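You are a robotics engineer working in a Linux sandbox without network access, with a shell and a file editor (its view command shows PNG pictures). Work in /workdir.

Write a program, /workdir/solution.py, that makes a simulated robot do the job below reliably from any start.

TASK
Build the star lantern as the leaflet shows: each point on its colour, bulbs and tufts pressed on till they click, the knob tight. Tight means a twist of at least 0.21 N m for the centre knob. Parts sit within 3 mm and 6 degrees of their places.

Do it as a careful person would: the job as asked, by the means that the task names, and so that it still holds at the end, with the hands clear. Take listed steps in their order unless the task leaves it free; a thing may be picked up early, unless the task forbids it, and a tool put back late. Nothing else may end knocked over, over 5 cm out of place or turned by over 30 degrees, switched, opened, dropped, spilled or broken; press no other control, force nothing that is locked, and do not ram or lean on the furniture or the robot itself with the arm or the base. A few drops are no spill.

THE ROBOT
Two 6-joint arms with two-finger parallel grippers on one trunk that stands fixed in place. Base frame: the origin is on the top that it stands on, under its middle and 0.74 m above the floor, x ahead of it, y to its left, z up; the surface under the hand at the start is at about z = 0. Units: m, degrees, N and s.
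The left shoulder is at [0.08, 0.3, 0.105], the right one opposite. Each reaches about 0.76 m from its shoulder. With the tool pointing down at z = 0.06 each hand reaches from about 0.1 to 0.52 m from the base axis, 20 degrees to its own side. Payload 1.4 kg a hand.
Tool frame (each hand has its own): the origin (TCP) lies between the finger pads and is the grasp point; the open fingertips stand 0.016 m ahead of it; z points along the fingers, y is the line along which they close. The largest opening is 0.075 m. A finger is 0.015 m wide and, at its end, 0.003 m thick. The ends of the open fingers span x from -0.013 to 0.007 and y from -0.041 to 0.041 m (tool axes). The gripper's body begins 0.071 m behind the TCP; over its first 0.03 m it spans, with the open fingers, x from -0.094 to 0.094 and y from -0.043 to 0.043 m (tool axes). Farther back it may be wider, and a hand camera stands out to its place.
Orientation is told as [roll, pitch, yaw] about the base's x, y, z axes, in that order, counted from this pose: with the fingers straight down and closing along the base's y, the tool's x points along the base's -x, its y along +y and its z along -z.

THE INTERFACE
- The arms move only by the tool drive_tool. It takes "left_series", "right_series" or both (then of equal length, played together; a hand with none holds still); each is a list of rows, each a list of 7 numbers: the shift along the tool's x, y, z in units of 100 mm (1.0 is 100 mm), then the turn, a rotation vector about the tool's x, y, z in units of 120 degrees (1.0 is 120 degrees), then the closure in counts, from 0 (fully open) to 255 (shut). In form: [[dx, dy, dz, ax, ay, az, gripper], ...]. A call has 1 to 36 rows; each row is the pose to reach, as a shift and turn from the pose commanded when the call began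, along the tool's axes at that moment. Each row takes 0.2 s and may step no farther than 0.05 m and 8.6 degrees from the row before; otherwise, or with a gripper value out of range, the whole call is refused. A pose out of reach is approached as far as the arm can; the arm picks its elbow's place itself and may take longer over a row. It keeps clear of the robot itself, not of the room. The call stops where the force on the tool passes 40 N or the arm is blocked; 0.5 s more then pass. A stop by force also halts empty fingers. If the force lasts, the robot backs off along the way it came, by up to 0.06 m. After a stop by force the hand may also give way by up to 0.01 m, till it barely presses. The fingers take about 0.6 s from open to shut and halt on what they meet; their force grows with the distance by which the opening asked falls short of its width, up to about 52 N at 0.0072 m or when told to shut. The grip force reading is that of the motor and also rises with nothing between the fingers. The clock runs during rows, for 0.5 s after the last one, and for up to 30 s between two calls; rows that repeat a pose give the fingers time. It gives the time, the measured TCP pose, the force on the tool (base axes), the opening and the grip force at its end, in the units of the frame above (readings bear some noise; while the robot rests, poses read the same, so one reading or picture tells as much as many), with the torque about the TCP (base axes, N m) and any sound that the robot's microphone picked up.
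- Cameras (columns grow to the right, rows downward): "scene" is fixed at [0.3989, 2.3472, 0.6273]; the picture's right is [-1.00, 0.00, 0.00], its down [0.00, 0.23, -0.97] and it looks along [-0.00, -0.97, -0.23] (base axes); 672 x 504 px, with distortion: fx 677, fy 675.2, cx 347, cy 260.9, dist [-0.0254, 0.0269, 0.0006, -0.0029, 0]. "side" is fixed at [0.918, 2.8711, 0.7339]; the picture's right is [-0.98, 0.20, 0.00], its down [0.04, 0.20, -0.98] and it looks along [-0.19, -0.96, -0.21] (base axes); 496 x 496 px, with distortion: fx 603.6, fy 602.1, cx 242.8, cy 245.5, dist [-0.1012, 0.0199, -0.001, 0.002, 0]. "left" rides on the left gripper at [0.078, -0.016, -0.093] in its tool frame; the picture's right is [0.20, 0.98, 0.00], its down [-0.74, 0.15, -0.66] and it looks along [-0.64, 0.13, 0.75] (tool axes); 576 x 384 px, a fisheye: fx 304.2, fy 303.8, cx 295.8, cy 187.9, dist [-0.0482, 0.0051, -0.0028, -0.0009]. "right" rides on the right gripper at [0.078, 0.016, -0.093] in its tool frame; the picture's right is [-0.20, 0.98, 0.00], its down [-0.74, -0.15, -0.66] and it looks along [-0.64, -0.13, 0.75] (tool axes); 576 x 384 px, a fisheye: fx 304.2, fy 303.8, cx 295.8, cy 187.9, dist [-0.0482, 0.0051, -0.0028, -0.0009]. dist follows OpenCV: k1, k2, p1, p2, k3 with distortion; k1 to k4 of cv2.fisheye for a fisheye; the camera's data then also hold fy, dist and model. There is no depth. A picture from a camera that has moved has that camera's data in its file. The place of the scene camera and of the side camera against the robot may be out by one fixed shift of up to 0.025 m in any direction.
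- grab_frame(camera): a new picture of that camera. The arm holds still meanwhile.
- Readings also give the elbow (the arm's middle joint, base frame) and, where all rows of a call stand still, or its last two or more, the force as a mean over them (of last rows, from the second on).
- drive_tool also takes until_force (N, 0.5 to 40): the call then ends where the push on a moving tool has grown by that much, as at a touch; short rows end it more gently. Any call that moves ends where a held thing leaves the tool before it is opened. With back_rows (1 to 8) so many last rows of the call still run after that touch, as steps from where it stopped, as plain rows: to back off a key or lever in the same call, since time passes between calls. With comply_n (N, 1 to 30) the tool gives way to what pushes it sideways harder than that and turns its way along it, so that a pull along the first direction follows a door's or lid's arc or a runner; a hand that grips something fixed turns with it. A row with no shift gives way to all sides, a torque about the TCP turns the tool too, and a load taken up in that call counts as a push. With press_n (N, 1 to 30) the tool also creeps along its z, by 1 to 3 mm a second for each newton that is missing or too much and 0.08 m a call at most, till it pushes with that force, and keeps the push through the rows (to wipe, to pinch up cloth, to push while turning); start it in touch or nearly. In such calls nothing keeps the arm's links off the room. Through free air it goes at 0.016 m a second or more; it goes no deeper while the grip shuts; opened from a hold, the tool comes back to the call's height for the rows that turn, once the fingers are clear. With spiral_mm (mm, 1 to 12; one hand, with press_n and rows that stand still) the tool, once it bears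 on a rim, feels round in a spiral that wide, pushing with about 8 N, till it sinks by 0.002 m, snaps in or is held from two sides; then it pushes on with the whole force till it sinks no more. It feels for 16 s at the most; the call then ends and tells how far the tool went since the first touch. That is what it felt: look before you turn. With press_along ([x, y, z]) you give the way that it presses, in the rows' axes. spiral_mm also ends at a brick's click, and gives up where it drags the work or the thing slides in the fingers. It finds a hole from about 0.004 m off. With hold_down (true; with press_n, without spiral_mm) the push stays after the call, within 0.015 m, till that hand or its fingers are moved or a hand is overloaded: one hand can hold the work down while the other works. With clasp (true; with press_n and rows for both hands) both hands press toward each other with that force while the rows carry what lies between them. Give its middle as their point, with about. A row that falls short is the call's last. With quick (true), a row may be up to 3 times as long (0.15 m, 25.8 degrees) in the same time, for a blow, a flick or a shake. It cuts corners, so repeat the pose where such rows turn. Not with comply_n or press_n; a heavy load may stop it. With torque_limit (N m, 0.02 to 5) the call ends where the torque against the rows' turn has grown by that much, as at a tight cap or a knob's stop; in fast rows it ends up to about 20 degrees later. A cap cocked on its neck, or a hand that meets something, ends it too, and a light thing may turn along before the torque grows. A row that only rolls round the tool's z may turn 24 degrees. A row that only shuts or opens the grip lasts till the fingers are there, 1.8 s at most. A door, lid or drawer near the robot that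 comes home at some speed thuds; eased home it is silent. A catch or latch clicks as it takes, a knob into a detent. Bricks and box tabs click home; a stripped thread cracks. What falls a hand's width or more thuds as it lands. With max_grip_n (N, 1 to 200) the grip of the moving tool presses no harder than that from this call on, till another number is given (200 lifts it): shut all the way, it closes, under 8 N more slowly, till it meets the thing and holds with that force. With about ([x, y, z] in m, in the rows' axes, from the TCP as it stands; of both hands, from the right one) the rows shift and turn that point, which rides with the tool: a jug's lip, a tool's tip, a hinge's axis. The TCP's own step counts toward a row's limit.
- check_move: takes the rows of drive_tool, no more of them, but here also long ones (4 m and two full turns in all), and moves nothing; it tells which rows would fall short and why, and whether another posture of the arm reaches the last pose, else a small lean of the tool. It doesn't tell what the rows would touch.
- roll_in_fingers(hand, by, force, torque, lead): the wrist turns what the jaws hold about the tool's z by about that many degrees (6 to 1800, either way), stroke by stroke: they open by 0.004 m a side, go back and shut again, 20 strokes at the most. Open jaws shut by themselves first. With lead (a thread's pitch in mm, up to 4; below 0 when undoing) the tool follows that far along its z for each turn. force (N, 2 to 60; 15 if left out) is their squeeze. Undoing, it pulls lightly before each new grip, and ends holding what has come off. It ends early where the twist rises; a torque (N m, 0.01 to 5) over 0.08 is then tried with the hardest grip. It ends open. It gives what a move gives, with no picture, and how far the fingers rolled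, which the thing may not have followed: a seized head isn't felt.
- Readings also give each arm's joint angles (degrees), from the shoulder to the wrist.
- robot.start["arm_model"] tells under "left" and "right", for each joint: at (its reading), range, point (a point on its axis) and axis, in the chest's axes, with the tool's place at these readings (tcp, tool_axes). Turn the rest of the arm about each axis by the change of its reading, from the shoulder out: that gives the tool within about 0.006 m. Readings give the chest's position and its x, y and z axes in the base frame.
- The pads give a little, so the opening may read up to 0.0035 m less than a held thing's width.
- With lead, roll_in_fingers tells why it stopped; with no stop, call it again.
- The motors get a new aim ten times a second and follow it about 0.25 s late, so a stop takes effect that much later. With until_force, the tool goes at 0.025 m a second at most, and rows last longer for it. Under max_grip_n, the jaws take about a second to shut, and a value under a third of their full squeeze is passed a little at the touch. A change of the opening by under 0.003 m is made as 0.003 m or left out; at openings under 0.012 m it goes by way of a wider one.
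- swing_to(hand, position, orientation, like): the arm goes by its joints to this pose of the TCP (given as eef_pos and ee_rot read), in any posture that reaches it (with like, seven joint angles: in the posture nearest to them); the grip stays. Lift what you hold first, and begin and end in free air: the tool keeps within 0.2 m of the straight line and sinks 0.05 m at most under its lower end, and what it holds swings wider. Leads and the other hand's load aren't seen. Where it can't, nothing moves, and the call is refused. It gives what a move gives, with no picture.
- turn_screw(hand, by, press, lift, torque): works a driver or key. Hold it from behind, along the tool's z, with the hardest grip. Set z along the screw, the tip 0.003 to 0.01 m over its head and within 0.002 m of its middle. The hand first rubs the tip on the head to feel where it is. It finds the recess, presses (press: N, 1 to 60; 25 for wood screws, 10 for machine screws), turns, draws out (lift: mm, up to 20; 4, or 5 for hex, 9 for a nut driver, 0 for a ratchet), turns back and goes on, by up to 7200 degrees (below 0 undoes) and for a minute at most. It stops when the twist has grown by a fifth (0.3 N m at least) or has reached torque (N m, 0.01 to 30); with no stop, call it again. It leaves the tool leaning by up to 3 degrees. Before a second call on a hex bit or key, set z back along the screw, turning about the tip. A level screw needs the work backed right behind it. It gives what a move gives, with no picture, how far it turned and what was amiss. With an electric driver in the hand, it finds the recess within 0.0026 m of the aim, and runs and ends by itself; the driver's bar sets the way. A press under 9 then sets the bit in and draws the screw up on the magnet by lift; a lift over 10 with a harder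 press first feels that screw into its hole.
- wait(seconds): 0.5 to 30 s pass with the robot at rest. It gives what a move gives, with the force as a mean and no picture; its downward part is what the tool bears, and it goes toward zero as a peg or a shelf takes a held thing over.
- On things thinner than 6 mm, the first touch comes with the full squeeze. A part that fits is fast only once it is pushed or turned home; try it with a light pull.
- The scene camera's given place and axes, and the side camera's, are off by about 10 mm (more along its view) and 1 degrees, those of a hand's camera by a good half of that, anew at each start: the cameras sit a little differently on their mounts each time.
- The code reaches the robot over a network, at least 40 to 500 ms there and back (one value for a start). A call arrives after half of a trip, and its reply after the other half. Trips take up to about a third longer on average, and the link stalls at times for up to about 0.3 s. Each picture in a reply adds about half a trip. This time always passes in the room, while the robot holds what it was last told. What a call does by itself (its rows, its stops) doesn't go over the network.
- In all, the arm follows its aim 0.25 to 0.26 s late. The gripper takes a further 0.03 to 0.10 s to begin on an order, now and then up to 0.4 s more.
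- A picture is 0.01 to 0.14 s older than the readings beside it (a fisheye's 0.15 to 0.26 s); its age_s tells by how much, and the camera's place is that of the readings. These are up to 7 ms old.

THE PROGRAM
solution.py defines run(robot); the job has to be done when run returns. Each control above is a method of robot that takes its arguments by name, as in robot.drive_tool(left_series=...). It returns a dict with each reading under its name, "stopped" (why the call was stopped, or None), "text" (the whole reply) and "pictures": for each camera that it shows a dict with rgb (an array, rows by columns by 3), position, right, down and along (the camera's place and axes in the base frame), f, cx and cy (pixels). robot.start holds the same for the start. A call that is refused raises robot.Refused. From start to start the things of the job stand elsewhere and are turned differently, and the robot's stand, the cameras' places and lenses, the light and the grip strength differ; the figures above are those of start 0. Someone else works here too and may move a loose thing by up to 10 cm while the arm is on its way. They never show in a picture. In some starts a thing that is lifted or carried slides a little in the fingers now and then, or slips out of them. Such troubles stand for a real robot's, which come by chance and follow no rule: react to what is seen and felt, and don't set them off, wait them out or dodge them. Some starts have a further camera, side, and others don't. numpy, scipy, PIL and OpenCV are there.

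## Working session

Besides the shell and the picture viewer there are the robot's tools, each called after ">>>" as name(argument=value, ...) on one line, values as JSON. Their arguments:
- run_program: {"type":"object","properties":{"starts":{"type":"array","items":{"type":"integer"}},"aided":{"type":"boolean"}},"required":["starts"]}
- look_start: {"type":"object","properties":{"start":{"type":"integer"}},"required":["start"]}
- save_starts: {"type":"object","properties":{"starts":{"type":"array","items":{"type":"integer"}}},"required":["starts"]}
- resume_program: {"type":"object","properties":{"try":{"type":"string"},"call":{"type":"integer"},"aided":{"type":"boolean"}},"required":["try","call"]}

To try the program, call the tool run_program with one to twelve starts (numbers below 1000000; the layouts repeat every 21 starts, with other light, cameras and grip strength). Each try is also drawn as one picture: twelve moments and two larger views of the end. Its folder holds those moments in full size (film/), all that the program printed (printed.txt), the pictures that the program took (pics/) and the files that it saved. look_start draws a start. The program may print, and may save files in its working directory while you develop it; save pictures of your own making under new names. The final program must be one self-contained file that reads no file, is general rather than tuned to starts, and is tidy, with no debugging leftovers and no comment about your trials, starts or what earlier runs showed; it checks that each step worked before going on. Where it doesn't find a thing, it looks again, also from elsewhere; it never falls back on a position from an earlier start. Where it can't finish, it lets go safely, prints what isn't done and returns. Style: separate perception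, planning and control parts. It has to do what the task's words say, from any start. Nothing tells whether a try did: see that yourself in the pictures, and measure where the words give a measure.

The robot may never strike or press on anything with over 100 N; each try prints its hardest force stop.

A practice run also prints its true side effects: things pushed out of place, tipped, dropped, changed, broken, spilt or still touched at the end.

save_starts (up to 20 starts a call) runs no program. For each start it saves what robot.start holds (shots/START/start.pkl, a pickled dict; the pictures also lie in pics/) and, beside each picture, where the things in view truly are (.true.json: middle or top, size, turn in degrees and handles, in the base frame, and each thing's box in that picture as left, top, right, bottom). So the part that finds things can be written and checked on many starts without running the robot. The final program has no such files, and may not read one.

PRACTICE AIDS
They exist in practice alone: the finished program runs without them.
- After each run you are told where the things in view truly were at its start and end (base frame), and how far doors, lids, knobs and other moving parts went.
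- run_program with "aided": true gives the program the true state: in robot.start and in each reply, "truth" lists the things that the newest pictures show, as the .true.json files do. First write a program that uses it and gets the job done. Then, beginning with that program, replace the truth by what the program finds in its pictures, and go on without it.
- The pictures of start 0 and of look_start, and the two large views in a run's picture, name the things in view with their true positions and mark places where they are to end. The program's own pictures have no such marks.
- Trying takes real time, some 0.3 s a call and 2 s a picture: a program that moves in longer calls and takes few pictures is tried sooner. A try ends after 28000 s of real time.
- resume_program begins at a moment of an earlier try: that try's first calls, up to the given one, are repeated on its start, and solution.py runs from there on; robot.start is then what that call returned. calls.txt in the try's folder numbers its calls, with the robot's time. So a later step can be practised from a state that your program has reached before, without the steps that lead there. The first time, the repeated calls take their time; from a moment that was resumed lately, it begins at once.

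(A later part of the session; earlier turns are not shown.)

View /workdir/runs/066_start408/film.png

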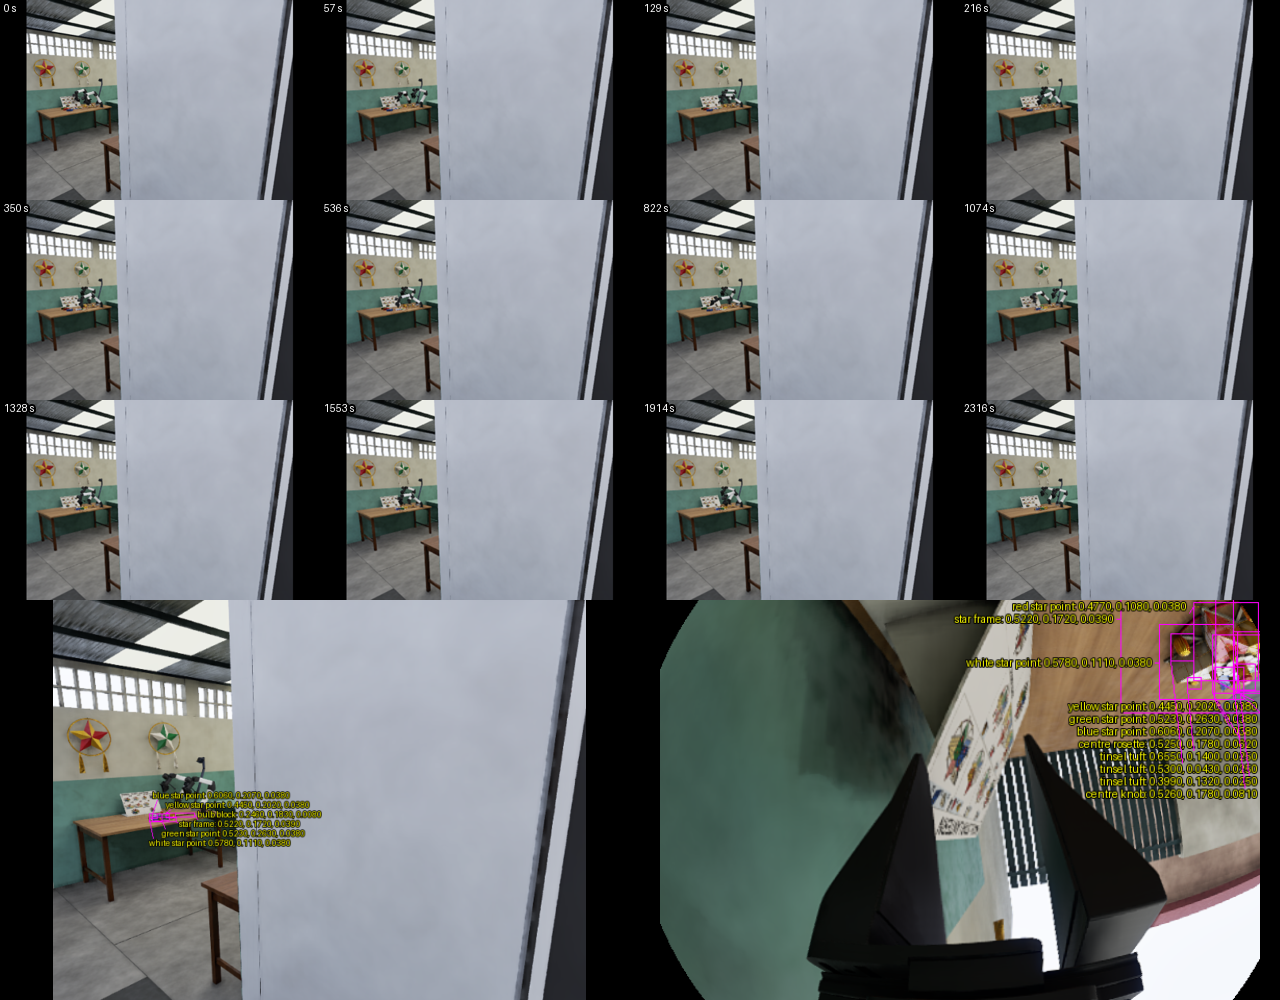

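```bash
cd /workdir && python - <<'EOF'
import cv2,glob,numpy as np
tiles=[]
for s in range(402,414):
    f=sorted(glob.glob(f'/workdir/runs/066_start{s}/pics/*.png'),key=lambda p:int(p.split('/')[-1].split('_')[0]))[-1]
    t=cv2.resize(cv2.imread(f),(480,320),interpolation=cv2.INTER_AREA); cv2.putText(t,str(s),(4,22),0,.8,(255,0,255),2); tiles.append(t)
cv2.imwrite('/workdir/tmp/ends066.png',np.vstack([np.hstack(tiles[i:i+3]) for i in (0,3,6,9)]))
EOF
cmp solution.py runs/066_start413/solution.py && echo same; cat runs/066_start4*/printed.txt | sort | uniq -c
```

```text
same
     12 The lantern is built.
```

View /workdir/tmp/ends066.png

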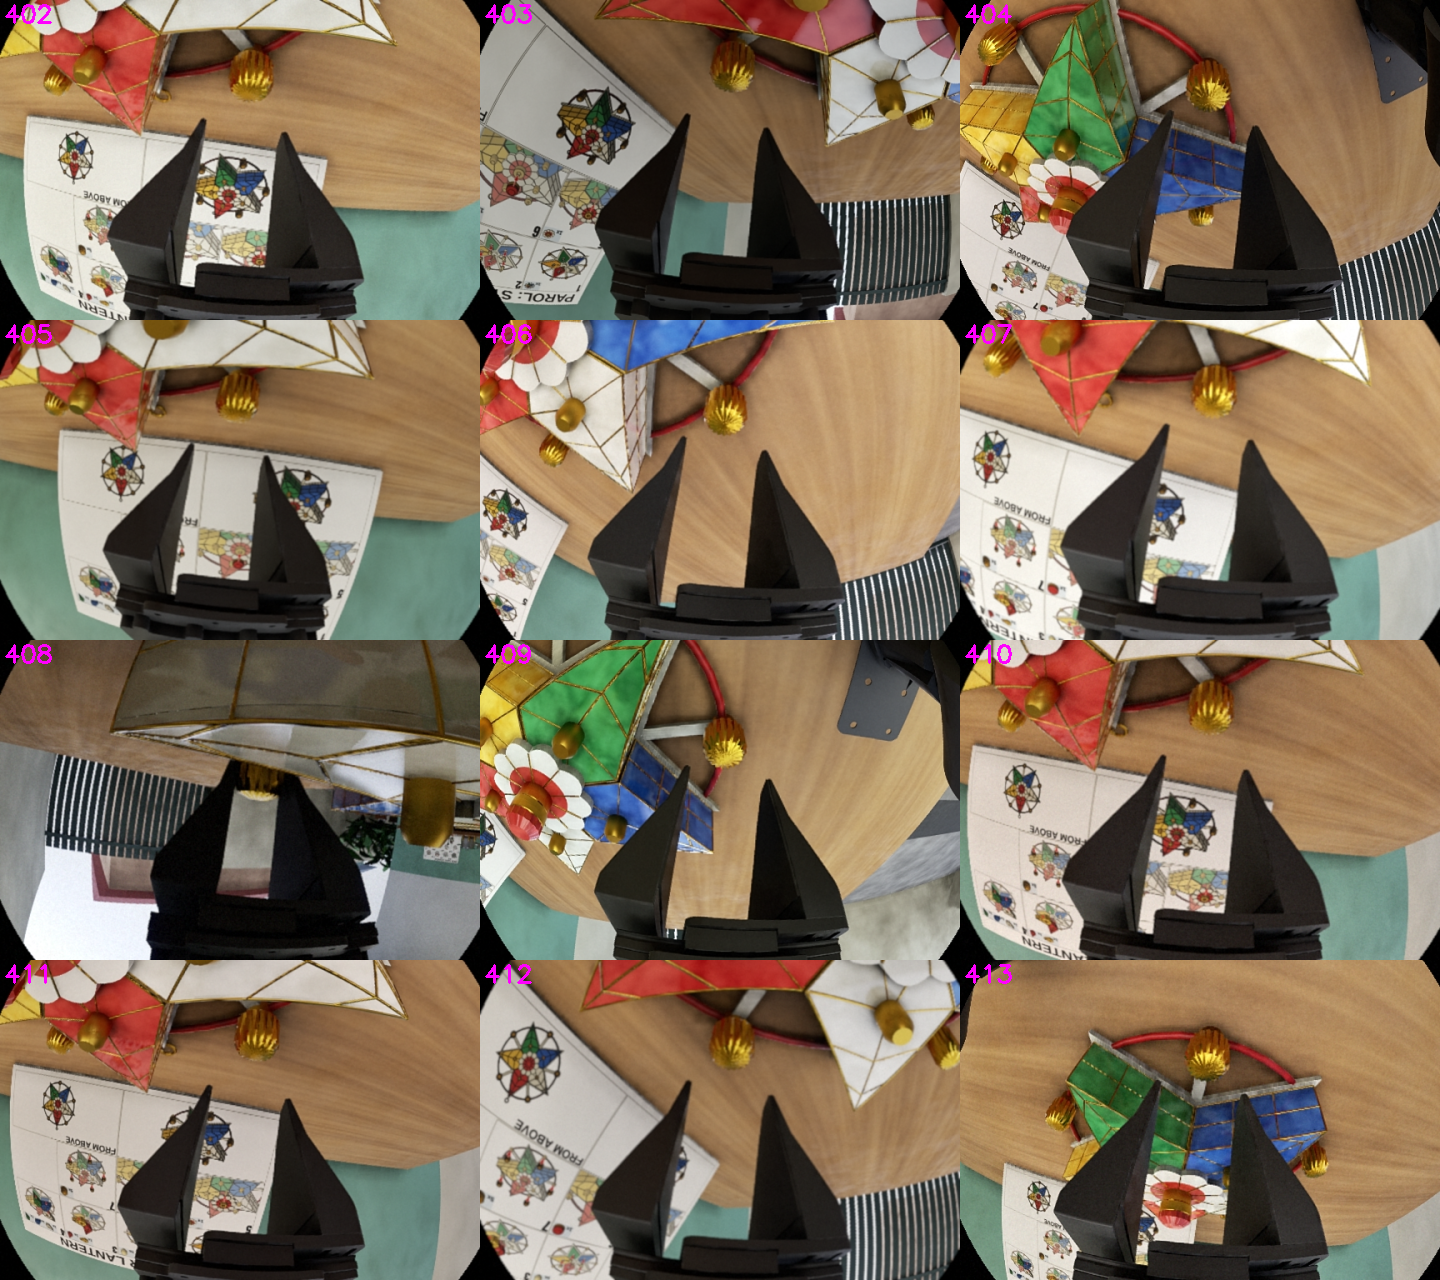

